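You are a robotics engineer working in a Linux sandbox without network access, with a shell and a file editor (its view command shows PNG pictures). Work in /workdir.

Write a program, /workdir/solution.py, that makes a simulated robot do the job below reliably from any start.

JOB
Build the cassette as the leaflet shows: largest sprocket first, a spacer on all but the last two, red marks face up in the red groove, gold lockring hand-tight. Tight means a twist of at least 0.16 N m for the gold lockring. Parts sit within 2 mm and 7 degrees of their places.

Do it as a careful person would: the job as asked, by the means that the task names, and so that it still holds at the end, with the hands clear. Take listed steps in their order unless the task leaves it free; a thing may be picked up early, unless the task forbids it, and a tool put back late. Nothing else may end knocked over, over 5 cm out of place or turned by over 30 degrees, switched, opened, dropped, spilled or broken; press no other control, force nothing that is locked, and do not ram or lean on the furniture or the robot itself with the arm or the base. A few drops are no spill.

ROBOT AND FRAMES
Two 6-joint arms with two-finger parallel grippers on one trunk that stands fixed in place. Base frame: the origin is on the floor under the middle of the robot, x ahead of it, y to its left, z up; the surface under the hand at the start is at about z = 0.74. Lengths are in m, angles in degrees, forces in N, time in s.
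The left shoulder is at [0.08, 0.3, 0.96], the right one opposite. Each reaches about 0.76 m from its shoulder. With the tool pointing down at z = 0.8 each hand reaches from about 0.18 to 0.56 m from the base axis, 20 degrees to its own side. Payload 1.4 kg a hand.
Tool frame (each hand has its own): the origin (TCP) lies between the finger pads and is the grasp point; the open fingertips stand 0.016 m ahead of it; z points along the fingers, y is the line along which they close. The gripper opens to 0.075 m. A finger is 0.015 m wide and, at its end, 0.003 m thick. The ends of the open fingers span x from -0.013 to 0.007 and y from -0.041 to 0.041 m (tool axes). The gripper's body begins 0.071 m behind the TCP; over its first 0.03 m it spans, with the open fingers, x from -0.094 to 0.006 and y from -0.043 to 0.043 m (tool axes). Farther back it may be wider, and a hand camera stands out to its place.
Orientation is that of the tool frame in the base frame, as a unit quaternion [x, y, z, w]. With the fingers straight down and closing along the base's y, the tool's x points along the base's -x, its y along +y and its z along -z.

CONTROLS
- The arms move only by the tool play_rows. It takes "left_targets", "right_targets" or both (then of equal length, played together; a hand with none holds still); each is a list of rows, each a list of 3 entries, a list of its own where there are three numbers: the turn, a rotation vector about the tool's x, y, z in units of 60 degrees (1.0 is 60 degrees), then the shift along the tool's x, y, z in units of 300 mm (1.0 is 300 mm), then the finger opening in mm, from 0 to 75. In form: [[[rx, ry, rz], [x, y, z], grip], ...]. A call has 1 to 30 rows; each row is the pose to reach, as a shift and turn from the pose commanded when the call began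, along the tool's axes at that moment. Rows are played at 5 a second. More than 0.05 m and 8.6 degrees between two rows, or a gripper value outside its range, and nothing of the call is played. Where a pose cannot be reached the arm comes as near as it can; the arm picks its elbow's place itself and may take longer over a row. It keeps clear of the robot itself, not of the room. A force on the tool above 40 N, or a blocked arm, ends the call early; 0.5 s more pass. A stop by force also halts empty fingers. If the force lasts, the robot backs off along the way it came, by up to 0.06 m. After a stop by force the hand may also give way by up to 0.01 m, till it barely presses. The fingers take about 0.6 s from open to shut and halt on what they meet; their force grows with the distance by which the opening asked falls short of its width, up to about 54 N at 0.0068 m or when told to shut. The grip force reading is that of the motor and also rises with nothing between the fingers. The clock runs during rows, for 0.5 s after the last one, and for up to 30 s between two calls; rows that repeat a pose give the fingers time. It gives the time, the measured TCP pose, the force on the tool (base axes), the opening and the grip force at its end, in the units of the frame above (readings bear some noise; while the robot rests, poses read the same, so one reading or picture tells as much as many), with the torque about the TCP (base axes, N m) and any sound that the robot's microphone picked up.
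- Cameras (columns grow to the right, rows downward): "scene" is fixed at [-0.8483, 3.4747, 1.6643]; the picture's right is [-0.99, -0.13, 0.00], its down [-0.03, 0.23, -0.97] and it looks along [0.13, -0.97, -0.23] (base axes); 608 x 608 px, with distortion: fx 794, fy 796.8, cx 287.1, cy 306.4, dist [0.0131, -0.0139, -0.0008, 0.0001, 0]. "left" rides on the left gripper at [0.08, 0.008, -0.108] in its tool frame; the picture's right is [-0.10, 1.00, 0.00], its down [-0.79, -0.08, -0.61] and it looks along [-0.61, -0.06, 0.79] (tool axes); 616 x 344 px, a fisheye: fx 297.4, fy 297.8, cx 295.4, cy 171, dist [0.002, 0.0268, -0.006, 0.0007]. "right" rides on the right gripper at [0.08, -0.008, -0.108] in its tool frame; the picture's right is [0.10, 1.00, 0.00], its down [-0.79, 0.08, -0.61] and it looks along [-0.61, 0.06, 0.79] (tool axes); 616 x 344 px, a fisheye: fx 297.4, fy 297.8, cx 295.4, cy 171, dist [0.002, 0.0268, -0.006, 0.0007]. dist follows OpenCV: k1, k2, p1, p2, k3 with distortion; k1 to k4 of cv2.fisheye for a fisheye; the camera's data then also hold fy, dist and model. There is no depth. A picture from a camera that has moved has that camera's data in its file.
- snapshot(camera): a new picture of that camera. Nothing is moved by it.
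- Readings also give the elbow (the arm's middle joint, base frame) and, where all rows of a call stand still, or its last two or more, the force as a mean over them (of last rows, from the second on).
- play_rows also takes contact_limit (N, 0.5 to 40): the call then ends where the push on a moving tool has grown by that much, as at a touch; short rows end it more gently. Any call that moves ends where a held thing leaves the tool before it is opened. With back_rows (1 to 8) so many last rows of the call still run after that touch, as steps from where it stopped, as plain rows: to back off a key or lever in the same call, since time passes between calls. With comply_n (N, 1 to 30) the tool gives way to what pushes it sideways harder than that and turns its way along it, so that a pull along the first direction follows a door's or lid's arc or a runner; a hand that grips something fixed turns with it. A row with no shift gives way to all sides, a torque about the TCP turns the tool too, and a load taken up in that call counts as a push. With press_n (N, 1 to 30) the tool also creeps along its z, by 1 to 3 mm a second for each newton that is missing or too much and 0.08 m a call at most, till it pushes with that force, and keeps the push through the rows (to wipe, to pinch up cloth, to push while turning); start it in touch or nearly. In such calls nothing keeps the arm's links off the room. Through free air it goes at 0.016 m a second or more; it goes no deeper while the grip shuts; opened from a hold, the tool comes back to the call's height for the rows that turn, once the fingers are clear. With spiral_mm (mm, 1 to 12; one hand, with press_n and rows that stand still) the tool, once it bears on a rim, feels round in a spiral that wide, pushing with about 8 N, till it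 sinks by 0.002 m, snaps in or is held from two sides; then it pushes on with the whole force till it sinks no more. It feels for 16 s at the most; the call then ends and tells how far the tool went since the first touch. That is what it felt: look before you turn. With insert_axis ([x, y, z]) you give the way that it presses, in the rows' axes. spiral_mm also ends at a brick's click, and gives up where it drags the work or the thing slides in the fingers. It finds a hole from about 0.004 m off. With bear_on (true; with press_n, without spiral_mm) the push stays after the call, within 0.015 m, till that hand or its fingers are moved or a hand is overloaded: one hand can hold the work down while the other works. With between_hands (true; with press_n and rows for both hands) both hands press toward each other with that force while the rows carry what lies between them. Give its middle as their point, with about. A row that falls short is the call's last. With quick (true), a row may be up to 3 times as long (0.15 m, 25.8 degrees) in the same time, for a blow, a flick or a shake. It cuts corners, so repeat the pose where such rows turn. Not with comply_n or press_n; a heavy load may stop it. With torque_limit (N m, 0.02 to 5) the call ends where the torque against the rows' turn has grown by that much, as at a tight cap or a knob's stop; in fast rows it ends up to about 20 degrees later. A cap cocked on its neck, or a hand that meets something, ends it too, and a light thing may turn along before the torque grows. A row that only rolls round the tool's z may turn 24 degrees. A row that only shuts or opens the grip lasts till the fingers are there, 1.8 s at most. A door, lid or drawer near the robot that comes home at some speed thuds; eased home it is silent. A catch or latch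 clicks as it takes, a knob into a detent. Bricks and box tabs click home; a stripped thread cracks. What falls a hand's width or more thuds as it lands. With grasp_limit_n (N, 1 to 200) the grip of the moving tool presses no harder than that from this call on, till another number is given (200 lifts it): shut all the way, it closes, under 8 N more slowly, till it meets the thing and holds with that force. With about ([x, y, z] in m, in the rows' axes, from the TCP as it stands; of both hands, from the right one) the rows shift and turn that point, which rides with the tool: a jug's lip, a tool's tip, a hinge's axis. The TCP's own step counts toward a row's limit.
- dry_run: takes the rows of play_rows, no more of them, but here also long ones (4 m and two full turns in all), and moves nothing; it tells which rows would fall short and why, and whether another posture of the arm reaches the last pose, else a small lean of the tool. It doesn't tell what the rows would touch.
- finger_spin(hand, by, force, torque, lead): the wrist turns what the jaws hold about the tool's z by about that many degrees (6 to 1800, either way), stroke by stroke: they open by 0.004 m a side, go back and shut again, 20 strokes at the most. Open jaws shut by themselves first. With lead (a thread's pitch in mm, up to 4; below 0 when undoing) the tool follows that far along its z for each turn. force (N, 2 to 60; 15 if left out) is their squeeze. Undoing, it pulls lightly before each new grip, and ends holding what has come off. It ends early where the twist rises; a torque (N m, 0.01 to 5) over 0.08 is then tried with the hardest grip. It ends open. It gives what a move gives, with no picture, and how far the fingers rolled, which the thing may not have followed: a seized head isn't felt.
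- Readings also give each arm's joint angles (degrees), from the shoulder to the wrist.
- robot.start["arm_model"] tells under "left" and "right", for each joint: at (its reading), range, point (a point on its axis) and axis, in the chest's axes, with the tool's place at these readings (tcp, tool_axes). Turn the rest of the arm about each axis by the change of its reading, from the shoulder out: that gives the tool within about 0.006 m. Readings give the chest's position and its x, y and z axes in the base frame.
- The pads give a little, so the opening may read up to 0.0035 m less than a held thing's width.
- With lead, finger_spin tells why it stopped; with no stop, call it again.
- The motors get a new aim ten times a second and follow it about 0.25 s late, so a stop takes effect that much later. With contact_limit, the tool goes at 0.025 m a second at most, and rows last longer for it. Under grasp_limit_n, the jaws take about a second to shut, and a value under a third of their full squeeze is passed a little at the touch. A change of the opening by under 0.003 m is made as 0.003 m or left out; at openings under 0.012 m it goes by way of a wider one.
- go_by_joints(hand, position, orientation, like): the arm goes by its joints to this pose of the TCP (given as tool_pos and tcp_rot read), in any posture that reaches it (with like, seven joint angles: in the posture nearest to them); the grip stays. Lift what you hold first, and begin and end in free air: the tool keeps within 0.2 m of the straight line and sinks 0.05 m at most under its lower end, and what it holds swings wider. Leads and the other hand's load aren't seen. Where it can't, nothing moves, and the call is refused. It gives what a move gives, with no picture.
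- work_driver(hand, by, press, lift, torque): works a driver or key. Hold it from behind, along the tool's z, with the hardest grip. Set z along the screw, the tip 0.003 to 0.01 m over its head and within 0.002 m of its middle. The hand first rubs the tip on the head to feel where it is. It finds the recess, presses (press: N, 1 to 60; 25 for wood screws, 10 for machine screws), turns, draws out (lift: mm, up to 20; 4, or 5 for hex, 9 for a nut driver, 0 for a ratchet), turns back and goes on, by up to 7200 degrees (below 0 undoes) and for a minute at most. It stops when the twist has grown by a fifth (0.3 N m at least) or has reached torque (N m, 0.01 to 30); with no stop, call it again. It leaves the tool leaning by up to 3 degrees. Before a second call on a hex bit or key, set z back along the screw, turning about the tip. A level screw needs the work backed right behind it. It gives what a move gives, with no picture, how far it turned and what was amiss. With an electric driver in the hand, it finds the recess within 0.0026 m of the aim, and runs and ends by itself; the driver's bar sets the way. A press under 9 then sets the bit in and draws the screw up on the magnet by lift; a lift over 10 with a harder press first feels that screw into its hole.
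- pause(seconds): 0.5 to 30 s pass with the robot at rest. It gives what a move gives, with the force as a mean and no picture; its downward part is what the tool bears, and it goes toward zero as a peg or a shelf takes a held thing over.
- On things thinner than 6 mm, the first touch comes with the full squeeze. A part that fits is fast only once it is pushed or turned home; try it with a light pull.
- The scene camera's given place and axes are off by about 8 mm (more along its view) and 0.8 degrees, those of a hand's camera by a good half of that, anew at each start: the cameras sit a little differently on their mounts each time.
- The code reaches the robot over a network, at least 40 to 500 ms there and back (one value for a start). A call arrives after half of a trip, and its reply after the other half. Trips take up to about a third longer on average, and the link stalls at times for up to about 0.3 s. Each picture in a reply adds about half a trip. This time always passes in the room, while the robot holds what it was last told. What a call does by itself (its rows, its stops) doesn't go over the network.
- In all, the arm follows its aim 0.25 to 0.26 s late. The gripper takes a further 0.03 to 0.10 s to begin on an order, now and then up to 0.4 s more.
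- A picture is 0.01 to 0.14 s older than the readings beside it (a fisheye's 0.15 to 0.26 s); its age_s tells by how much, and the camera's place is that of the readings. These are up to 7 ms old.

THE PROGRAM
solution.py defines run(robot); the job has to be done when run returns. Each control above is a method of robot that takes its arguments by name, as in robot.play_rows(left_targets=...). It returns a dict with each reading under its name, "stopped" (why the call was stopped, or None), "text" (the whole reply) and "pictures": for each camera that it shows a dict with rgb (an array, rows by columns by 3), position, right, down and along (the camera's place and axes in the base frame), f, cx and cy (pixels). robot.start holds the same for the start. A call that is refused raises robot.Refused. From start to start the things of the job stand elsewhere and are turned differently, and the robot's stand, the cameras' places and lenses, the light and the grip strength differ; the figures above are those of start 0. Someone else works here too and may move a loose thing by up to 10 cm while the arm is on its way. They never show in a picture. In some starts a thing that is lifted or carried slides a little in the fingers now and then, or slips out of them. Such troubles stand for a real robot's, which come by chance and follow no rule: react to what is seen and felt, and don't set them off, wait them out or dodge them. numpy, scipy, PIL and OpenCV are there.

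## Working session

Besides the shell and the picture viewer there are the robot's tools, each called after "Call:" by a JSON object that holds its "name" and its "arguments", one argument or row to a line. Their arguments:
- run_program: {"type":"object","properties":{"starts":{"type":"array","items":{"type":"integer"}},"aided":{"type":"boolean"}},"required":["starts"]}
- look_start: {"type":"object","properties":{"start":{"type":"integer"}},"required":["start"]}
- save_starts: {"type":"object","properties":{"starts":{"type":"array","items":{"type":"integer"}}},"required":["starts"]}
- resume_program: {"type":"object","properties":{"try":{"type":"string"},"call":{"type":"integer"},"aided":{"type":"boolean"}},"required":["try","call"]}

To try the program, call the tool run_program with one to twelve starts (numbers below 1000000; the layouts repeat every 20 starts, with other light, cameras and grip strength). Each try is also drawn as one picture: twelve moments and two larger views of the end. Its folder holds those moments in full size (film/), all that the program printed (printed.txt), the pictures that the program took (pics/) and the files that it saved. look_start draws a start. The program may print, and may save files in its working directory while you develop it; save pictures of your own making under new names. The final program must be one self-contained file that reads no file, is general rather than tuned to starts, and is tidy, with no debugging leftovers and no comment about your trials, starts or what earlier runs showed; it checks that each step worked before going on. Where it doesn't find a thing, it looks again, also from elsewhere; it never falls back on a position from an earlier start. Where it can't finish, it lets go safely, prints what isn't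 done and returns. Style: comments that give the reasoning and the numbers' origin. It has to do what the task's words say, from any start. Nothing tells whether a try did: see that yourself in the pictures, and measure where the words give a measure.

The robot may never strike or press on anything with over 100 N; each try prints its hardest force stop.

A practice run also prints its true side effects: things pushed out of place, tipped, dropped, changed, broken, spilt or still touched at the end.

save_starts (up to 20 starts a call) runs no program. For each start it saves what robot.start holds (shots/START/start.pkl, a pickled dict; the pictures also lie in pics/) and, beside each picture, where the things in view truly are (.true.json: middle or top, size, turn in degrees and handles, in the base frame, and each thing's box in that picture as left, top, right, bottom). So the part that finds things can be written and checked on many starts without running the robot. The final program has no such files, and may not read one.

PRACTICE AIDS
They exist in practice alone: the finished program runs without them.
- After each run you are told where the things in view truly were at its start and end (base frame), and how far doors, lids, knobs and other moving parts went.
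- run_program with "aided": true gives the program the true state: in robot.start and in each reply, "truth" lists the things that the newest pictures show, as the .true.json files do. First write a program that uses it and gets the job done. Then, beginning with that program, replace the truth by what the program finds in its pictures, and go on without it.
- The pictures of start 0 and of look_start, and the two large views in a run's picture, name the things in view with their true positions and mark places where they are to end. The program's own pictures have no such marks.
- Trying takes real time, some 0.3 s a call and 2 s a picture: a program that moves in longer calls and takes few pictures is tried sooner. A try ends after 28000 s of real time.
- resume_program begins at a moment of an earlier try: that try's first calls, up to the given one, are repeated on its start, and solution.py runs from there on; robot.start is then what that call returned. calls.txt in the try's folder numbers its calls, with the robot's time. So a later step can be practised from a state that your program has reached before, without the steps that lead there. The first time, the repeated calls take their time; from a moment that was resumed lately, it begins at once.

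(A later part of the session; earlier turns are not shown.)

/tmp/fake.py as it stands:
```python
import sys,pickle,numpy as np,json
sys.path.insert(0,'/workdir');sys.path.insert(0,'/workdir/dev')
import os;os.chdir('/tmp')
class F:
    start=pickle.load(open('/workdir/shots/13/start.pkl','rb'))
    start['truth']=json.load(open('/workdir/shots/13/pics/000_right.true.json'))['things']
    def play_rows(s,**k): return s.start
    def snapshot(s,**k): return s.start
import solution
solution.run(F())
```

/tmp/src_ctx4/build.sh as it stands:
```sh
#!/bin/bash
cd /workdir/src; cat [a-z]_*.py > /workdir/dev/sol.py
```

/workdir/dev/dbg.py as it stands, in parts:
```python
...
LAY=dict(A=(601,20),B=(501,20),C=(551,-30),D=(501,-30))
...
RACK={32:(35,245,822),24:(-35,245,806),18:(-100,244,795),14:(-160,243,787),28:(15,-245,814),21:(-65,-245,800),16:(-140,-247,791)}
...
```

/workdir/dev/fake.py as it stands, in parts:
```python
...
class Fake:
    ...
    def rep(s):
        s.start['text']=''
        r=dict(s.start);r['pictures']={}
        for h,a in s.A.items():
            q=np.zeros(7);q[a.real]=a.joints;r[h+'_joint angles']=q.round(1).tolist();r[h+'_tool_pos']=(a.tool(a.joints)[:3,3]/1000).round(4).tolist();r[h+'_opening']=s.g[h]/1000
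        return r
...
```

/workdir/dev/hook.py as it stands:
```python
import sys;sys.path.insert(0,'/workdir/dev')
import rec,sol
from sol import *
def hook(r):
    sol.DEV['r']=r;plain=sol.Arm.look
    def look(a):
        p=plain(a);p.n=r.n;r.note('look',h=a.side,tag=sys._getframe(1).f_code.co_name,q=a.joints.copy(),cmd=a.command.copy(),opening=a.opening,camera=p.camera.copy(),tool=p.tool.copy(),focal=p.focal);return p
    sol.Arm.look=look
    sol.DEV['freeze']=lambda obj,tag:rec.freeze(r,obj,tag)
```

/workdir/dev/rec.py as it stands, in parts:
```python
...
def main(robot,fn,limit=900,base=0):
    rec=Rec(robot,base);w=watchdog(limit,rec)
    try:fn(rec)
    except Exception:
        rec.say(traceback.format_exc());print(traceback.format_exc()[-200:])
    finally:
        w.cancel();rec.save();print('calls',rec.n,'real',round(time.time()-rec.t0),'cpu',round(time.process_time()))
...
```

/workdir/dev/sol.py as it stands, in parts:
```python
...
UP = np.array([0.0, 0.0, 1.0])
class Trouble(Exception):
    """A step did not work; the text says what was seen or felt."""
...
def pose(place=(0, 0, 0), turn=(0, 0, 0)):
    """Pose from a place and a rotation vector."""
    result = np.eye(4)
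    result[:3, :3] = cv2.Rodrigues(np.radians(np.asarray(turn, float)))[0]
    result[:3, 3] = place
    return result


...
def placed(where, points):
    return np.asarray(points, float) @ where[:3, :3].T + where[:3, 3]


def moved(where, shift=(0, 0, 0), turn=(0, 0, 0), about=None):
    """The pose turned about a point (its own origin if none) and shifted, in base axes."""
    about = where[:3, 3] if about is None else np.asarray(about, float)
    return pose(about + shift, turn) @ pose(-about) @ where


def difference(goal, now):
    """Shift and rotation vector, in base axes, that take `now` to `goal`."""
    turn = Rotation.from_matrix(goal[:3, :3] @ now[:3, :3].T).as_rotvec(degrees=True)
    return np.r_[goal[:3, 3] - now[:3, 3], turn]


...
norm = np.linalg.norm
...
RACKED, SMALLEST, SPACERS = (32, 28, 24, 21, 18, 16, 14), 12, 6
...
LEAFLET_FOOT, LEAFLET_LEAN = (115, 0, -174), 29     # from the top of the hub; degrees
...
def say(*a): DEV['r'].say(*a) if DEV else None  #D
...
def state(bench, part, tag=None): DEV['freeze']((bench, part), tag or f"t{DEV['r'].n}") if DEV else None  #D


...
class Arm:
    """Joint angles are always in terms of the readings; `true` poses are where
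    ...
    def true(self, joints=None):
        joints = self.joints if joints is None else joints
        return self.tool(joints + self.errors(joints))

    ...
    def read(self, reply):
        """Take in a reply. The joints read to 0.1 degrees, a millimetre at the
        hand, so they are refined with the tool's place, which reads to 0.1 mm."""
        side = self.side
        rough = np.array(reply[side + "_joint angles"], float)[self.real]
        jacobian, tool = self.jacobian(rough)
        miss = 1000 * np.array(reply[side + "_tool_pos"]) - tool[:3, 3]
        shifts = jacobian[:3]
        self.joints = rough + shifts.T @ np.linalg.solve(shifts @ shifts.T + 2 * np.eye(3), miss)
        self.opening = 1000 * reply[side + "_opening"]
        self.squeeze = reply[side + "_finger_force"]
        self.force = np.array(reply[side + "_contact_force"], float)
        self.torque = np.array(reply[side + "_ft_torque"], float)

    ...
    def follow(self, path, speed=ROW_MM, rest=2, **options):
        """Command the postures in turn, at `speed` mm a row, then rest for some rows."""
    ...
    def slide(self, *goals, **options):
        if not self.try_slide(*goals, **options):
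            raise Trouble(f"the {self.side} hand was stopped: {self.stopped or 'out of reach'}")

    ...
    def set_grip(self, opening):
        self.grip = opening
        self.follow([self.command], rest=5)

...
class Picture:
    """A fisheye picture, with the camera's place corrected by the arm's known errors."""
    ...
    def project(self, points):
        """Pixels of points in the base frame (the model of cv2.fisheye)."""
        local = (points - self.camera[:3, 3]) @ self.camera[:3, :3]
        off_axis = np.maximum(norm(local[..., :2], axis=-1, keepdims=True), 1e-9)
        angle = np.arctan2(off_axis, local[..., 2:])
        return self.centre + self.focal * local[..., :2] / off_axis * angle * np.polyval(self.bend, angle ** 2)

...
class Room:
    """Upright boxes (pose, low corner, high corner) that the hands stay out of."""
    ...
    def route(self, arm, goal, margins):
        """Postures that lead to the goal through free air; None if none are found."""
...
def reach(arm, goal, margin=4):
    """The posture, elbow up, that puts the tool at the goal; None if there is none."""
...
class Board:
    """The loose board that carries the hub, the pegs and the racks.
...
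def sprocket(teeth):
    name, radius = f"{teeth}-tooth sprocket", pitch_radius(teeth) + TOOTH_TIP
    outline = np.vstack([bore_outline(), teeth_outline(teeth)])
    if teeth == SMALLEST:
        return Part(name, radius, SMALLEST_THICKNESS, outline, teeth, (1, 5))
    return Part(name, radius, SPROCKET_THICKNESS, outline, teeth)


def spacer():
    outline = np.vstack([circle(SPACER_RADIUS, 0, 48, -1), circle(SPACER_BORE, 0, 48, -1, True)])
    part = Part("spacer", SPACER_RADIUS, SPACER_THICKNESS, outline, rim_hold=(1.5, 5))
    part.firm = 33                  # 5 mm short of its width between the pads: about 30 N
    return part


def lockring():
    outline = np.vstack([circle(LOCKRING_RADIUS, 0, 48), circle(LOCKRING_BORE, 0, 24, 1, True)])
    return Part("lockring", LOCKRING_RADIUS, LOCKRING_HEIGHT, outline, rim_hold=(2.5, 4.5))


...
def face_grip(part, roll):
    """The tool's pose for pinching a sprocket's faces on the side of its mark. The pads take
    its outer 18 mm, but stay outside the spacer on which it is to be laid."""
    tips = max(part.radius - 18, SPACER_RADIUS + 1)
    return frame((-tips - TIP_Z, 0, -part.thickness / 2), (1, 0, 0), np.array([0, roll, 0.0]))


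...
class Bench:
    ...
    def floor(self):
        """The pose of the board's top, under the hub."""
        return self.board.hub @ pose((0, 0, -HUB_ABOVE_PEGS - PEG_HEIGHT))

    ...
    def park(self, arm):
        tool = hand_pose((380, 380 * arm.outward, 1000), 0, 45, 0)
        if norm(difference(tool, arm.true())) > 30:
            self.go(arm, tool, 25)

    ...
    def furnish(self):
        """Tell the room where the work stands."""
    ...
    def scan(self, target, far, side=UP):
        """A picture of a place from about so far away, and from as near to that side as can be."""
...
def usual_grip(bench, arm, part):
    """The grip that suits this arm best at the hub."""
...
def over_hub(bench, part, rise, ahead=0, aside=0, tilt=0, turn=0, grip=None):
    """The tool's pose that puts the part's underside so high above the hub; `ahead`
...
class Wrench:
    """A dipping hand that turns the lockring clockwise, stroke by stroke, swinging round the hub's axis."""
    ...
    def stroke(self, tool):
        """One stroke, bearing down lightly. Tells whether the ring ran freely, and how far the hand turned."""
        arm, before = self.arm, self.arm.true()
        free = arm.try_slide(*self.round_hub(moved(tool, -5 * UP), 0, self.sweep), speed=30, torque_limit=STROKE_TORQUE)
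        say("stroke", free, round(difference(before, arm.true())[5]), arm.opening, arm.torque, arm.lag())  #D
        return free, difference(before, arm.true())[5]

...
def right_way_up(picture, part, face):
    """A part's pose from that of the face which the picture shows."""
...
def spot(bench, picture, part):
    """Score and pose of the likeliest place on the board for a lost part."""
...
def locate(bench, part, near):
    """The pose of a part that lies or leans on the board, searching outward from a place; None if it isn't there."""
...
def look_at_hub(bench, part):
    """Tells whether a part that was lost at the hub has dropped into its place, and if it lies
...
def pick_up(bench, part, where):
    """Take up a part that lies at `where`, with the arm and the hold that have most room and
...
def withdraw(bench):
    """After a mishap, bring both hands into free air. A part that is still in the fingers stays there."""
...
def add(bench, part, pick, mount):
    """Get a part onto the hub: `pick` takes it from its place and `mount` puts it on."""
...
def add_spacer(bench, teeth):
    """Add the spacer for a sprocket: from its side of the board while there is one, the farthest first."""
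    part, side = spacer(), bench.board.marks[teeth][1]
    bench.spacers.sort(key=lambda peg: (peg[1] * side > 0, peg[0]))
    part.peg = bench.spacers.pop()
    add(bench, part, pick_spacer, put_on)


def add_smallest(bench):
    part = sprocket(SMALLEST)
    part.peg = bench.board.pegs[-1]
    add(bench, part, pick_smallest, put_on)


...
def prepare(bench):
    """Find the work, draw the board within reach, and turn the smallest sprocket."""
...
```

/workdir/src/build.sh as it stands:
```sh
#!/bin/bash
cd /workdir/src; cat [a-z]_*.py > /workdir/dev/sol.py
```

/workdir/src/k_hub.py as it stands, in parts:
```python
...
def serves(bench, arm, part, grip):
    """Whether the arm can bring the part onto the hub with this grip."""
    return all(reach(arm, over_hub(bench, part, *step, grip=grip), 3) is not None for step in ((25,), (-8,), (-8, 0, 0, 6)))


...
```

```bash
cd /workdir && cat > /tmp/t1.py <<'E'
import sys,os,time;sys.path[:0]=['/workdir','/workdir/dev']
from fake import *;import sol
from dbg import LAY,RACK
for L in 'AD':
  for X in (495,502,514):
    H=np.r_[LAY[L],0.];H[0]=X
    def init(s,A=None,P=None):
        s.hub=pose(H+(0,0,919));s.marks={t:np.array([x,y,z+20.7-919]) for t,(x,y,z) in RACK.items()};s.lockring=np.array([-145,-42,768-919.]);s.triangle=np.array([-40,0,-151.])
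        s.pegs=[np.array([x,y,-153.5]) for x,y in[(x,y) for x in(-155,-80,-5) for y in(122,-122)]+[(-145,42)]]
    sol.Board.__init__=init
    b=sol.Bench(Fake(13));b.board=sol.Board()
    for t in (32,21,14):
        part=sprocket(t)
        for a in b.arms.values():
            out=[]
            for h in range(-60,61,15):
                g=pose(turn=h*UP)@face_grip(part,a.outward)
                out.append(''.join('x' if reach(a,over_hub(b,part,*s,grip=g),3) is None else 'o' for s in((25,),(-8,),(-8,0,0,6))))
            print(L,X,t,a.side[0],out)
E
timeout 250 python /tmp/t1.py
```

```text
A 495 32 l ['xxx', 'xxx', 'xxx', 'oxx', 'oox', 'oox', 'xxx', 'xxx', 'xxx']
A 495 32 r ['xxx', 'xxx', 'xxx', 'oox', 'oox', 'oox', 'oxx', 'xxx', 'xxx']
A 495 21 l ['oxx', 'xxx', 'oxx', 'oxx', 'oox', 'oox', 'xxx', 'xxx', 'xxx']
A 495 21 r ['xxx', 'xxx', 'xxx', 'oox', 'oox', 'oox', 'oxx', 'oxx', 'oxx']
A 495 14 l ['oxx', 'xxx', 'oxx', 'oxx', 'oox', 'oox', 'xxx', 'xxx', 'xxx']
A 495 14 r ['xxx', 'xxx', 'xxx', 'oox', 'oox', 'oox', 'oxx', 'oxx', 'oxx']
A 502 32 l ['xxx', 'xxx', 'xxx', 'oxx', 'oox', 'oox', 'xxx', 'xxx', 'xxx']
A 502 32 r ['xxx', 'xxx', 'xxx', 'oox', 'oox', 'oox', 'oxx', 'xxx', 'oxx']
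A 502 21 l ['oxx', 'xxx', 'oxx', 'oxx', 'oox', 'oox', 'xxx', 'xxx', 'xxx']
A 502 21 r ['xxx', 'xxx', 'xxx', 'oox', 'oox', 'oox', 'oxx', 'oxx', 'oxx']
A 502 14 l ['oxx', 'xxx', 'oxx', 'oxx', 'oox', 'oox', 'xxx', 'xxx', 'xxx']
A 502 14 r ['xxx', 'xxx', 'xxx', 'oox', 'oox', 'oox', 'oxx', 'oxx', 'oxx']
A 514 32 l ['oxx', 'xxx', 'xxx', 'oxx', 'oox', 'oox', 'xxx', 'xxx', 'xxx']
A 514 32 r ['xxx', 'xxx', 'xxx', 'oox', 'oox', 'oox', 'oxx', 'oxx', 'oxx']
A 514 21 l ['oxx', 'oxx', 'oxx', 'oox', 'oox', 'oox', 'xxx', 'xxx', 'xxx']
A 514 21 r ['xxx', 'xxx', 'xxx', 'ooo', 'oox', 'oox', 'oxx', 'oxx', 'oxx']
A 514 14 l ['oxx', 'oxx', 'oxx', 'oox', 'oox', 'oox', 'oox', 'xxx', 'xxx']
A 514 14 r ['xxx', 'xxx', 'xxx', 'ooo', 'ooo', 'oox', 'oox', 'oxx', 'oxx']
D 495 32 l ['oxx', 'xxx', 'oxx', 'oox', 'oox', 'oox', 'xxx', 'xxx', 'xxx']
D 495 32 r ['xxx', 'xxx', 'xxx', 'oox', 'oox', 'oxx', 'xxx', 'xxx', 'xxx']
D 495 21 l ['oxx', 'oxx', 'oxx', 'oox', 'oox', 'oox', 'xxx', 'xxx', 'xxx']
D 495 21 r ['xxx', 'xxx', 'xxx', 'oox', 'oox', 'oxx', 'xxx', 'xxx', 'xxx']
D 495 14 l ['oxx', 'oxx', 'oxx', 'oox', 'oox', 'oox', 'xxx', 'xxx', 'xxx']
D 495 14 r ['xxx', 'xxx', 'xxx', 'oox', 'oox', 'oxx', 'xxx', 'xxx', 'oxx']
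D 502 32 l ['oxx', 'oxx', 'oxx', 'oox', 'oox', 'oox', 'xxx', 'xxx', 'xxx']
D 502 32 r ['xxx', 'xxx', 'xxx', 'oox', 'oox', 'oxx', 'xxx', 'xxx', 'xxx']
D 502 21 l ['oxx', 'oxx', 'oxx', 'oox', 'oox', 'oox', 'xxx', 'xxx', 'xxx']
D 502 21 r ['xxx', 'xxx', 'xxx', 'oox', 'oox', 'oxx', 'xxx', 'xxx', 'oxx']
D 502 14 l ['oxx', 'oxx', 'oox', 'oox', 'oox', 'ooo', 'xxx', 'xxx', 'xxx']
D 502 14 r ['xxx', 'xxx', 'xxx', 'oox', 'oox', 'oxx', 'oxx', 'xxx', 'oxx']
D 514 32 l ['oxx', 'oxx', 'oxx', 'oox', 'oox', 'oox', 'xxx', 'xxx', 'xxx']
D 514 32 r ['xxx', 'xxx', 'xxx', 'oox', 'oox', 'oxx', 'xxx', 'xxx', 'xxx']
D 514 21 l ['oxx', 'oxx', 'oox', 'oox', 'ooo', 'ooo', 'xxx', 'xxx', 'xxx']
D 514 21 r ['xxx', 'xxx', 'oox', 'oox', 'oox', 'oxx', 'oxx', 'xxx', 'oxx']
D 514 14 l ['oox', 'oxx', 'oox', 'oox', 'ooo', 'ooo', 'xxx', 'xxx', 'xxx']
D 514 14 r ['xxx', 'xxx', 'oox', 'oox', 'oox', 'oxx', 'oxx', 'oxx', 'oxx']
```

```bash
cd /workdir && for r in runs/025_*; do echo $r; grep -E '\] down' $r/log.txt | awk '{print $3,$5,$6}' | tr '\n' '|' | cut -c1-260; echo; done; grep -h '\] hub' runs/02[57]_*/log.txt | sed 's/array//g;s/  */ /g' | cut -c1-220
```

```text
runs/025_start45

runs/025_start46
-34.3 -35.0 -37.0|-29.4 -30.700000000000003 -32.7|-28.1 -27.200000000000003 -29.200000000000003|-25.3 -25.900000000000002 -27.900000000000002|-21.6 -22.400000000000002 -24.400000000000002|

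runs/025_start47
-36.2 -35.0 -37.0|-30.0 -30.700000000000003 -32.7|-27.8 -27.200000000000003 -27.200000000000003|-26.4 -25.900000000000002 -27.900000000000002|-22.8 -22.400000000000002 -24.400000000000002|-22.4 -21.1 -23.1|-16.6 -17.6 -19.6|-15.8 -16.3 -18.3|-12.8 -12.8 -14.8|

runs/025_start48
-36.3 -35.0 -37.0|

runs/025_start49

runs/025_start50
-35.1 -35.0 -37.0|-31.0 -30.700000000000003 -32.7|-16.8 -27.200000000000003 -15.200000000000003|-27.1 -25.900000000000002 -27.900000000000002|-22.6 -22.400000000000002 -24.400000000000002|-20.0 -21.1 -23.1|-18.5 -17.6 -19.6|-15.5 -16.3 -18.3|-12.8 -12.8 -14.8|

runs/025_start51

runs/025_start52
-35.9 -35.0 -37.0|-29.3 -30.700000000000003 -32.7|-27.3 -27.200000000000003 -29.200000000000003|-24.7 -25.900000000000002 -27.900000000000002|-23.3 -22.400000000000002 -24.400000000000002|-20.4 -21.1 -23.1|-16.4 -17.6 -19.6|-16.4 -16.3 -18.3|-14.5 -12.8 -14.8|

runs/025_start53
-34.4 -35.0 -37.0|-30.5 -30.700000000000003 -32.7|-25.0 -27.200000000000003 -25.200000000000003|

runs/025_start54

runs/025_start55
-35.9 -35.0 -37.0|-29.9 -30.700000000000003 -32.7|-28.0 -27.200000000000003 -29.200000000000003|-24.5 -25.900000000000002 -27.900000000000002|-21.9 -22.400000000000002 -24.400000000000002|-21.0 -21.1 -23.1|-17.0 -17.6 -19.6|-16.8 -16.3 -18.3|-14.2 -12.8 -14.8|

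runs/025_start56
-36.1 -35.0 -37.0|-29.8 -30.700000000000003 -32.7|-27.2 -27.200000000000003 -29.200000000000003|-24.7 -25.900000000000002 -27.900000000000002|-23.2 -22.400000000000002 -24.400000000000002|-20.4 -21.1 -23.1|-16.5 -17.6 -19.6|-16.5 -16.3 -18.3|-12.8 -12.8 -14.8|

[58] hub [503.42 21.14 917.5 ] -0.9233251706389597 [-146.09 40.95 -152.94] [([ 0.41, -0.03, 0.23, -0.77, 2.03, 1.37]), ([-1.49, 1.02, -0.59, 0.82, -2.59, 1.66])]
[58] hub [543.77 -25.16 921.54] 0.43233132780327527 [-145.03 42.5 -152.74] [([-0.22, 0.56, -0.9 , 3.32, 1.7 , -0.86]), ([ 0.01, 0.47, -0.56, 2.27, -0.16, 1.07])]
[58] hub [494.13 -25.04 921.36] 1.29799424695156 [-144.21 43.33 -152.98] [([-0.68, 0.17, -0.38, 3. , -0.16, -3.68]), ([ 0.86, 0.56, -1.14, 2.29, 0.48, -3.49])]
[58] hub [504.03 16.66 916.52] -1.1372244759600214 [-145.83 41.97 -152.94] [([ 0.74, -0.19, 0.65, -2.19, 1.13, -1.8 ]), ([-2.38, 1.28, -0.46, 1.91, -2.73, 2.59])]
[58] hub [554.99 -25.06 917.48] 0.5667153269453357 [-144.76 42.43 -152.73] [([-0.38, 0.21, -0.09, -0.47, 0.75, -1.05]), ([-0.28, 0.46, -0.26, -0.85, -1.78, -2.03])]
[58] hub [497.84 -38.85 920.54] -0.9788162130873301 [-144.57 42.58 -153.13] [([ 0.95, -0.55, 0.34, -1.07, 0.64, 4.09]), ([-1.16, 0.16, -0.03, 2.71, 1.59, 4.2 ])]
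[58] hub [555.18 -27.81 918.54] 0.751251791295349 [-144.64 43.14 -152.87] [([ 0.05, 0.15, -0.1 , -0.63, 1.72, 2.81]), ([ 0.54, 0.54, -0.8 , 0.08, 2.11, 4.03])]
[58] hub [505.55 -21.45 917.07] 1.2909528945188091 [-144.64 43.06 -152.98] [([-0.69, 0.32, 0.03, 0.29, 1.37, -2.16]), ([ 0.6 , 0.52, -0.46, -1.37, -0.61, -0.29])]
[58] hub [493.5 -15.84 922.87] 1.8183997033229997 [-145.82 41.44 -152.94] [([-2.93, 1.76, -1.83, 7.43, -0.92, -0.47]), ([ 2.58, 0.04, -0.89, 0.66, 1.99, -2.64])]
[58] hub [503.55 -20.34 918.62] 2.1598987062840944 [-143.61 44.35 -152.93] [([-0.17, 0.29, -0.09, 0.51, 2.78, -1.19]), ([ 1.46, 0.53, -0.84, -0.97, 1.67, 1.42])]
[58] hub [503.68 -34.46 919.74] -0.35170288768451863 [-144.45 42.62 -153. ] [([ 0.99, 0.21, -0.57, -0.66, 1.51, -0.56]), ([-0.02, 0.76, -1.01, 1.05, 1.62, -1.84])]
[58] hub [499.78 -19.31 918.67] 1.1307428950378935 [-144.67 42.49 -152.93] [([ 0.14, -0.03, 0.15, 1.22, 3.47, -3.05]), ([ 0.99, 0.55, -0.47, -0.17, 0.63, 3.81])]
[58] hub [503.94 -24.34 918.94] 0.7331396731377843 [-144.46 42.89 -152.93] [([ 0.97, -0.23, 0.25, -0.56, 4.22, -1.99]), ([ 0.09, 0.37, -0.27, -1.01, -0.73, 0.7 ])]
[58] hub [504.75 -15.68 918.22] 2.5144612751610556 [-144.68 43.72 -153.08] [([-2.36, 0.3 , 0.27, 1.45, -0.69, -0.49]), ([ 1.02, 0.5 , -0.57, -1.65, -0.62, 2.73])]
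[58] hub [513. -22. 917.34] 1.5829744999557414 [-144.77 43.27 -153.16] [([-1.47, 0.16, -0.01, -0.85, 0.23, 1.56]), ([ 1.21, 0.11, -0.15, -3.79, 1.21, 1.86])]
[58] hub [597.42 30.54 916.62] 1.015676511549772 [-146.28 42.08 -152.85] [([-1.78, 0.15, 0.66, 1.49, -0.55, 0.37]), ([ 0.74, 0.44, -0.14, -0.05, -0.23, 1.02])]
[58] hub [504.12 41.49 920.11] 2.4400912176257186 [-145.12 41.85 -153.08] [([-2.36, -0. , 0.35, 1.9 , 1.72, 0.61]), ([ 1.76, 0.78, -1.42, -2.33, -1.41, 1.22])]
[58] hub [554.06 -41.37 917.62] -0.7008835001747622 [-145.04 43.31 -152.84] [([ 1.07, -0.11, 0.03, -2.26, 0.23, 1.25]), ([-1.67, 0.75, -0.52, 1.86, 0.26, -2.22])]
[58] hub [508.51 -21.19 918.86] 1.3684565533356903 [-144.27 42.81 -153.16] [([-1.69, -0.19, 0.47, -0.94, -0.77, -0.75]), ([ 0.65, 0.29, -0.47, -2.25, 0.62, 3.43])]
[58] hub [595.94 24.38 916.68] 0.747824151838688 [-145.64 42.21 -153.04] [([-1.17, 0.49, 0.03, 2. , -1.18, -1.32]), ([ 1.23, 0.81, -0.61, 1.35, 2.03, -4.14])]
[58] hub [503.39 18.83 916.93] -0.8250262660704705 [-146.27 41.45 -153.12] [([ 0.59, 0.06, 0.12, -0.72, 1.96, 1.81]), ([-1.66, 0.74, -0.06, 0.53, -2.52, 1.42])]
[58] hub [544.81 -25.18 919.57] 0.49975522624219276 [-145.35 42.63 -152.81] [([-0.18, 0.65, -0.53, 2.78, 1.76, -1.24]), ([ 0.03, 0.81, -0.81, 2.3 , -0.1 , 0.62])]
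```

```bash
cd /workdir && python - <<'E'
import re
p='src/k_hub.py';s=open(p).read()
s=s.replace('''    return all(reach(arm, over_hub(bench, part, *step, grip=grip), 3) is not None for step in ((25,), (-8,), (-8, 0, 0, 6)))
''','''    return (norm(difference(grip, usual_grip(bench, arm, part))[3:]) < 12
            or all(reach(arm, over_hub(bench, part, rise, grip=grip), 3) is not None for rise in (25, -8)))
''')
open(p,'w').write(s)
E
src/build.sh; (timeout 280 python dev/fake5.py D 1 14 > /tmp/a.txt 2>&1 &  timeout 280 python dev/fake5.py A 2 12 "[0,1,1,12]" > /tmp/b.txt 2>&1; wait); cut -c1-200 /tmp/a.txt /tmp/b.txt
```

```text
  normal [0.12 0.4  0.91]
   35 (-1, 'r', False, [(('stack', 45), 9), (16, 43), (16, -1), (('peg', 5), -1)])
   35 (-4, 'r', False, [(('stack', 45), 13), (('rack', 28), 47), (('rack', 28), 6), (('rack', 28), -4)])
   35 (-8, 'r', True, [(('stack', 45), -14), (('stack', 45), -15), (('stack', 0), -8)])
21 tilt 25 down [  19. -115.] ['TROUBLE the 21-tooth sprocket lies where no hand can take it']
21 tilt 45 up [ -12. -148.] ['r 2s', 'l 5s', 'ok -45 180']
14 tilt 45 down [  27. -195.] ['r 2s', 'l 2s', 'ok -15 15']
14 tilt 0 up [-18. 180.] ['l 3s', 'r 4s', 'ok 0 0']
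21 tilt 15 down [ 67. 150.] ['l 2s', 'r 8s', 'ok 60 180', 'down']
16 tilt 25 up [ -64. -169.] ['r 2s', 'l 4s', 'ok 0 180']
  normal [ 0.61 -0.36  0.71]
   21 (4, 'l', False, ['X', (('stack', 45), 6), (('stack', 45), 2), (('stack', 0), 4)])
   21 (-4, 'l', False, ['X', (('stack', 0), -5), (('stack', 45), -12), (21, -4)])
   21 (-4, 'l', False, ['X', 'X', (21, -6), (21, -4)])
24 tilt 45 down [  10. -251.] ['TROUBLE the 24-tooth sprocket lies where no hand can take it']
12 tilt 0 up [ -30. -252.] ['r 1s', 'l 2s', 'r 3s', 'l 4s', 'ok -30 0']
12 tilt 0 up [ -97. -189.] ['r 1s', 'ok -30 60', 'down']
28 tilt 45 up [  59. -241.] ['r 1s', 'l 2s', 'ok 0 0']
  normal [ 0.39 -0.17  0.91]
   22 (1, 'l', False, [(('stack', 45), -21), (('stack', 0), 25), (('peg', 2), 12), (('peg', 2), 1)])
   22 (1, 'r', False, [(('stack', 45), -21), (('stack', 0), 25), (('peg', 2), 12), (('peg', 2), 1)])
   22 (-2, 'l', False, [(('stack', 0), -20), (('stack', 0), 19), (('peg', 6), 11), (('peg', 2), -2)])
24 tilt 25 down [  9. 120.] ['TROUBLE the 24-tooth sprocket lies where no hand can take it']
32 tilt 25 up [-161.  -42.] ['l 1s', 'r 3s', 'ok 60 180']
24 tilt 45 down [ -81. -130.] ['l 1s', 'r 2s', 'l 3s', 'ok 0 0', 'down']
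28 tilt 45 up [ 62. 133.] ['l 1s', 'r 3s', 'ok 0 0']
12 tilt 0 up [ 44. 160.] ['l 1s', 'ok -60 30', 'down']
1 tilt 0 up [ -7. 203.] ['l 2s', 'ok 25 0']
1 tilt 0 up [ -72. -176.] ['r 2s', 'ok 90 0']
1 tilt 0 down [-134. -168.] ['l 1s', 'r 2s', 'ok 90 0']
1 tilt 0 up [ -22. -240.] ['r 2s', 'ok 90 0', 'down']
1 tilt 0 down [-63. 177.] ['l 1s', 'r 3s', 'ok 90 0']
1 tilt 0 up [  57. -148.] ['r 2s', 'ok 90 0']
12 tilt 0 up [  44. -150.] ['r 1s', 'TROUBLE the hands find no way to pass the 12-tooth sprocket']
1 tilt 0 up [  61. -282.] ['r 2s', 'ok 90 0', 'down']
1 tilt 0 down [-126.  173.] ['l 1s', 'r 3s', 'l 4s', 'r 6s', 'ok 90 0']
0 tilt 0 up [  60. -191.] ['r 1s', 'ok 30 0']
12 tilt 0 down [   7. -185.] ['r 1s', 'l 2s', 'ok -30 0']
```

```bash
cd /workdir && cat > dev/fake2.py <<'E'
"""Fake robot with stubbed vision for offline checks of solution.py: fake2.py LAYOUT"""
import sys,os;sys.path[:0]=['/workdir','/workdir/dev']
from fake import *;import sol,solution
from dbg import LAY,RACK
if hasattr(solution,'Bench') and solution.Bench is not sol.Bench:sol=solution
L=sys.argv[1] if len(sys.argv)>1 else 'C';H=np.r_[LAY[L],0.];B=[]
def init(s,A,P):
    s.hub=pose(H+(0,0,919));s.marks={t:np.array([x,y,z+20.7-919]) for t,(x,y,z) in RACK.items()};s.lockring=np.array([-145,-42,768-919.]);s.triangle=np.array([-40,0,-151.])
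    s.pegs=[np.array([x,y,-153.5]) for x,y in[(x,y) for x in(-155,-80,-5) for y in(122,-122)]+[(-145,42)]];B.append(s)
sol.Board.__init__=init;sol.Board.refind=lambda s,p:True;sol.Board.see_hub=lambda s,p:s.hub
sol.matched=lambda p,o,g,s:(1-abs(g[2,3]-767)/100,g);sol.find_mount=lambda *a:1;sol.find=lambda p,o,g,*a,**k:(g,1.);sol.fit=lambda v,g,*a,**k:(g,1.)
M12=[18.4];S=[0];TOP=[0]
sg=sol.Arm.try_slide
def sg2(a,*g,**k):
    if len(g)==12:M12[0]=-18.4
    r=sg(a,*g,**k)
    if 'torque_limit' in k:S[0]+=1;return S[0]<5
    return r
sol.Arm.try_slide=sg2
se=sol.seated;sol.seated=lambda *a:(se(*a),True)[1]
ft=sol.Wrench.feel_top;sol.Wrench.feel_top=lambda s:moved(ft(s),-S[0]*UP)
sol.Picture.red_spots=lambda p:[(p.project(placed(B[0].hub,m)),np.zeros(3)) for m in list(B[0].marks.values())+[B[0].pegs[-1]+(M12[0],0,1.5)]]
F=Fake(13);rep=F.rep;W=dict(left=1.4,right=1.4)
def rep2():
    r=rep()
    for h in F.g:
        g=F.g[h];T=F.cmd[h]
        if g>1:W[h]=None
        elif W[h] is None:W[h]=(1.4 if T[2,3]>790 else 13) if abs(T[1,3]-H[1])>160 else 36
        r[h+'_opening']=((g+3 if 30<g<40 else g) if g>1 else W[h])/1000;r[h+'_finger_force']=30*(r[h+'_opening']*1000>g+.5)
        r[h+'_ft_torque']=[0,0,.5*(S[0]>4)]
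    return r
F.rep=rep2
os.chdir('/tmp');solution.run(F)
E
cat > solution.py <<'E'
import sys;sys.path.insert(0,'/workdir/dev')
from hook import *
def job(r):
    hook(r);sol.run(r)
def run(robot):rec.main(robot,job,7500)
E
(timeout 280 python dev/fake2.py A > /tmp/a.txt 2>&1; cp /tmp/log.txt /tmp/logA.txt); cat /tmp/a.txt | cut -c1-200; grep -v -E 'watch|held|route' /tmp/logA.txt | tail -15 | cut -c1-200
```

```text
The cassette is built and its lockring is tight.
calls 495 real 23 cpu 23
[441] regrip 36.0 [ 0.03  0.01 -0.04  0.04  0.01  0.  ]
[443] stroke True 110 36.0 [0. 0. 0.] [ 0.06 -0.    0.04  0.02 -0.    0.  ]
[449] regrip 36.0 [0.02 0.01 0.08 0.03 0.02 0.  ]
[451] stroke False 110 36.0 [0. 0. 0.] [ 0.05 -0.01  0.02  0.02  0.    0.  ]
[456] touch [-0.05  0.02 -8.02 -0.04  0.   -0.01] [-0.7 -0.4  0.1] [ 0.01 -0.04  0.03 -0.01 -0.02  0.01]
[458] descent 4.0 None
[461] regrip 36.0 [ 0.06 -0.07  0.01 -0.04 -0.01 -0.03]
[462] twist [0.  0.  0.5] [-0.7 -0.4  0.1] 2.5 36.0
[465] STATE done15
[469] holds 13.0 30 [ 0.05 -0.01 -0.01  0.   -0.03 -0.  ]
[474] holds 13.0 30 [ 0.03 -0.01  0.01  0.    0.01 -0.08]
[476] shift 16 [(np.float64(3.5), [39.9, 0.8, 6.3, -0.0, -4.9, 1.0], array([-0.4, -0.1, -0.6])), (np.float64(3.5), [39.7, 0.1, 6.6, 0.1, -4.8, -1.1], array([-0.7, -0.4,  0.1]))]
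[478] shift 56 [(np.float64(1.5), [65.8, 0.4, 2.6, 0.0, -2.1, 0.4], array([-0.4, -0.1, -0.6])), (np.float64(1.5), [65.7, -0.1, 2.8, 0.1, -2.1, -0.5], array([-0.7, -0.4,  0.1]))]
[480] shift 82 [(np.float64(-0.5), [78.4, -0.1, -0.9, -0.0, 0.7, -0.1], array([-0.4, -0.1, -0.6])), (np.float64(-0.5), [78.4, 0.0, -0.9, -0.0, 0.7, 0.2], array([-0.7, -0.4,  0.1]))]
[482] shift 88 [(np.float64(-0.2), [87.1, 0.0, -0.3, -0.0, 0.3, -0.0], array([-0.4, -0.1, -0.6])), (np.float64(-0.2), [87.1, 0.0, -0.3, -0.0, 0.2, 0.1], array([-0.7, -0.4,  0.1]))]
```

```bash
cd /workdir && cat > dev/inject.py <<'E'
import sys;sys.path.insert(0,'/workdir/dev')
from hook import *
TODO=set()
def arm_drops(r,bench,rng):
    plain=sol.Room.travel
    def travel(room,a,goal,margin=20,speed=40):
        part=bench.carried
        if part is None or part.arm is not a or id(part) not in TODO:return plain(room,a,goal,margin,speed)
        TODO.discard(id(part))
        path=[a.joints]+(room.route(a,goal,(12,18,0)) or room.route(a,goal,(12,18,-40)))
        W=np.vstack([np.linspace(p,q,int(norm(q-p)/2)+2)[1:] for p,q in zip(path,path[1:])]);k=int(rng.uniform(0,1)*len(W))
        if k:a.follow(list(W[:k+1:4]),25,rest=1)
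        g=a.grip;a.set_grip(min(a.opening+8,75));say('DROP',part.name,k,len(W),a.true()[:3,3]);a.set_grip(g)
        raise Trouble('injected drop')
    sol.Room.travel=travel
E
cat > solution.py <<'E'
import sys;sys.path.insert(0,'/workdir/dev')
from inject import *
def job(r):
    hook(r);b=Bench(r);rng=np.random.default_rng(int(r.start['pictures']['left']['rgb'].sum())%100000)
    kind=rng.choice(['spacer','smallest','lockring','sprocket'])
    if kind!='smallest':sol.turn_smallest=lambda b:None
    prepare(b);state(b,None,'prep');arm_drops(r,b,rng)
    plain=sol.add
    def add2(b,part,pick,mount):
        TODO.add(id(part));n=r.n
        try:plain(b,part,pick,mount);print('ok',part.name,n,r.n)
        except Trouble as t:print('FAILED',part.name,n,r.n,t)
        state(b,part,'after '+part.name)
    sol.add=add2
    t=int(rng.choice([32,28,24,21] if kind=='sprocket' else RACKED));add2(b,sprocket(t),pick_racked,put_on)
    if kind=='spacer':add_spacer(b,t)
    if kind=='smallest':add_smallest(b)
    if kind=='sprocket':add2(b,sprocket(int(rng.choice([18,16,14]))),pick_racked,put_on)
    if kind=='lockring':
        part=lockring();part.peg=b.board.lockring;add2(b,part,pick_lockring,Wrench(b,part).set_on)
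def run(robot):rec.main(robot,job,3000)
E
timeout 200 python dev/fake2.py D 2>&1 | tail -12 | cut -c1-200; tail -12 /tmp/log.txt | cut -c1-200
```

```text
Trying again: injected drop.
ok 32-tooth sprocket 58 86
Trying again: injected drop.
ok spacer 86 113
calls 113 real 5 cpu 5
[94] watch [ 12.33  53.31  56.07  49.5   53.13 109.97] 23 154
[98] DROP spacer 31 38 [461.09 -50.8  980.61]
[99] TROUBLE injected drop None
[100] route 2 169 163 [ 22.24  42.8  999.  ]
[101] STATE t101
[101] watch [ 10.95  57.37  45.14  59.05  57.35 105.67] 27 160
[106] held [-0.07 -0.06  6.98  0.02 -0.   -0.02] 1.0 kin [0. 0. 0. 0. 0. 0.] [-0.4 -0.1 -0.6]
[108] held [ -2.1    1.25 -14.01  -0.06   0.02   0.03] 1.0 kin [0. 0. 0. 0. 0. 0.] [-0.4 -0.1 -0.6]
[108] height -14.0
[109] down -32.2 aim -32.2 -32.2 [-0.4 -0.1 -0.6] [0. 0. 0.]
[113] SEATED spacer 0.98 []
[113] STATE after spacer
```

```bash
cd /workdir && cat > /tmp/t2.py <<'E'
import sys,os,time;sys.path[:0]=['/workdir','/workdir/dev']
from fake import *;import sol
from dbg import LAY,RACK
np.set_printoptions(suppress=True,linewidth=220,precision=2)
H=np.r_[LAY['D'],0.]
def init(s,A=None,P=None):
    s.hub=pose(H+(0,0,919));s.marks={t:np.array([x,y,z+20.7-919]) for t,(x,y,z) in RACK.items()};s.lockring=np.array([-145,-42,768-919.]);s.triangle=np.array([-40,0,-151.]);s.groove_seen=True
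    s.pegs=[np.array([x,y,-153.5]) for x,y in[(x,y) for x in(-155,-80,-5) for y in(122,-122)]+[(-145,42)]]
sol.Board.__init__=init;sol.say=print
b=sol.Bench(Fake(13));b.board=sol.Board();b.leaflet=b.board.hub@pose(LEAFLET_FOOT,(0,29,0));b.furnish()
for a in b.arms.values():a.slide(moved(a.true(),(-40,0,90)),speed=30);b.park(a)
for part in (sprocket(21),sprocket(12),spacer(),lockring()):
    t=time.time();p=b.scan(placed(b.floor(),(-140,90,0)),270);s,f=spot(b,p,part);print(part.name,s,time.time()-t)
    if f is not None:print(right_way_up(p,part,f)[:3,3])
    print(look_at_hub(b,part),time.time()-t)
    try:pick_up(b,part,b.floor()@pose((-100,-190,2)))
    except Trouble as e:print(e)
    withdraw(b)
t=time.time();print(locate(b,spacer(),b.board.hub[:3,3]),time.time()-t)
E
timeout 280 python /tmp/t2.py 2>&1 | cut -c1-180
```

```text
scan [361.  60. 752.] 0 269
21-tooth sprocket 0.1704312264919281 3.749213695526123
[474.47  96.49 798.69]
scan [501. -30. 919.] 1 162
see_hub [-0.04  5.23 -0.17  0.32 -0.24 -0.71] 0.18 0.19 0.4
on top 0.07 [ 1.4   5.79  8.02 11.02  4.37  3.95]
(False, None) 5.2081921100616455
pick_up 14 20 10 right True False 1.0 False [-0.  0. -1.] [25.93 14.39 12.1 ]
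route 2 112 109 [ 21.   434.32 999.  ]
approach 0.21 [ 0.12  0.18  9.17  1.14  4.66 -6.4 ]
the 21-tooth sprocket isn't where it was thought to be
route 2 121 109 [ 21.35 384.23 999.  ]
scan [361.  60. 752.] 1 270
12-tooth sprocket 0.20513835083693266 2.454509735107422
[584.39 126.43 774.14]
scan [501. -30. 919.] 0 163
see_hub [ -0.68 -13.6    1.98   0.05   0.78  -0.01] 0.15 0.09 0.7
on top 0.18 [ -4.19  -4.96  13.91  -4.87   2.43 -10.9 ]
(False, None) 3.5010311603546143
pick_up 1 -65 1 right True False 1.0 False [ 0.  0. -1.] [ 0.  -0.5 12. ]
route 2 90 86 [  1.   443.57 999.  ]
approach 0.2 [-22.3   15.31  13.17  -3.55  10.38  16.75]
the 12-tooth sprocket isn't where it was thought to be
scan [361.  60. 752.] 1 268
spacer 0.7381981611251831 2.582988977432251
[427.66 -63.18 742.15]
scan [501. -30. 919.] 0 174
see_hub [-2.92  7.01 -0.32  0.9   0.02  0.8 ] 0.22 0.16 0.6
on top 0.21 [-21.32   2.23 -13.57   8.24  -1.15  -0.02]
(False, None) 3.4644885063171387
pick_up 2 -69 5 right True False 1.0 True [-0.  0. -1.] [ 0.13 -0.48 11.5 ]
route 3 101 95 [  5.77 443.32 999.  ]
approach 0.2 [ -5.47 -23.78  -2.31   3.59   4.72   0.02]
the spacer isn't where it was thought to be
route 2 99 95 [  8.47 443.58 999.  ]
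scan [361.  60. 752.] 0 270
lockring 0.749864935874939 2.454716205596924
evenness 0.6232461
[444.5  -34.04 750.72]
scan [501. -30. 919.] 1 167
see_hub [-5.12  0.17  0.51  0.4   0.44 -0.44] 0.2 0.25 0.6
on top 0.19 [ 5.86 -3.86 -1.25  0.31  6.6  -0.01]
(False, None) 3.33797025680542
pick_up 2 -59 6 right True False 1.0 True [-0.  0. -1.] [ 0.13 -0.48 10.5 ]
route 2 106 95 [  6.07 443.57 999.  ]
approach 0.34 [-22.87   6.24  15.39 -11.99   1.77   0.11]
taken 0.0 38.6 0.1 [-0.08 -0.85 -3.97 -0.01 -0.02  0.03]
the lockring isn't in the fingers
route 2 103 98 [ 30.01 408.42 999.  ]
scan [ 521. -120.  752.] 1 272
spotted 0.5 [   0.07    0.19    0.98  456.52 -250.77  768.09]
scan [ 456.52 -250.77  768.09] 1 194
route 3 70 60 [ 22.63 450.9  999.  ]
close 0.16 [   0.      0.26    0.96  467.05 -240.3   774.52] None
scan [521.  60. 752.] 2 270
spotted 0.57 [  0.04  -0.06   1.   493.13 281.91 762.35]
scan [493.13 281.91 762.35] 2 162
route 3 68 54 [ 26.5  402.04 999.  ]
close 0.02 [  0.06   0.03   1.   487.09 288.53 775.2 ] None
scan [ 361. -120.  752.] 1 270
spotted 0.88 [  0.31  -0.17   0.94 386.93 -79.   742.79]
scan [386.93 -79.   742.79] 4 193
close 0.15 [  0.38  -0.13   0.92 385.82 -82.59 740.33] None
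route 2 168 153 [ 23.06 376.78 999.  ]
scan [361.  60. 752.] 0 273
spotted 0.83 [  -0.15    0.36    0.92  584.95 -220.91  774.73]
scan [ 584.95 -220.91  774.73] 1 158
close 0.09 [  -0.04    0.32    0.95  577.66 -216.31  767.35] None
scan [ 521. -280.  752.] 1 273
spotted 0.49 [   0.11   -0.08    0.99  603.27 -371.22  747.12]
scan [ 603.27 -371.22  747.12] 1 166
close 0.2 [   0.07   -0.09    0.99  591.03 -373.49  738.59] None
scan [521. 220. 752.] 0 270
spotted 0.7 [  0.05   0.14   0.99 595.55 254.22 737.4 ]
scan [595.55 254.22 737.4 ] 2 173
route 3 68 58 [ 22.84 532.2  999.  ]
close 0.02 [  0.13   0.17   0.98 595.29 251.38 725.66] None
scan [ 361. -280.  752.] 1 268
spotted 0.91 [  0.08  -0.45   0.89 547.45 -79.49 772.23]
scan [547.45 -79.49 772.23] 2 186
route 3 106 87 [ 22.19 490.9  999.  ]
close 0.11 [  0.14  -0.47   0.87 560.21 -93.34 780.29] None
route 2 154 151 [ 22.21 443.58 999.  ]
scan [361. 220. 752.] 0 270
spotted 0.91 [  0.25   0.17   0.95 470.78 108.41 745.56]
scan [470.78 108.41 745.56] 1 243
close 0.14 [  0.19   0.19   0.96 461.63  93.92 747.75] None
None 26.167145013809204
```

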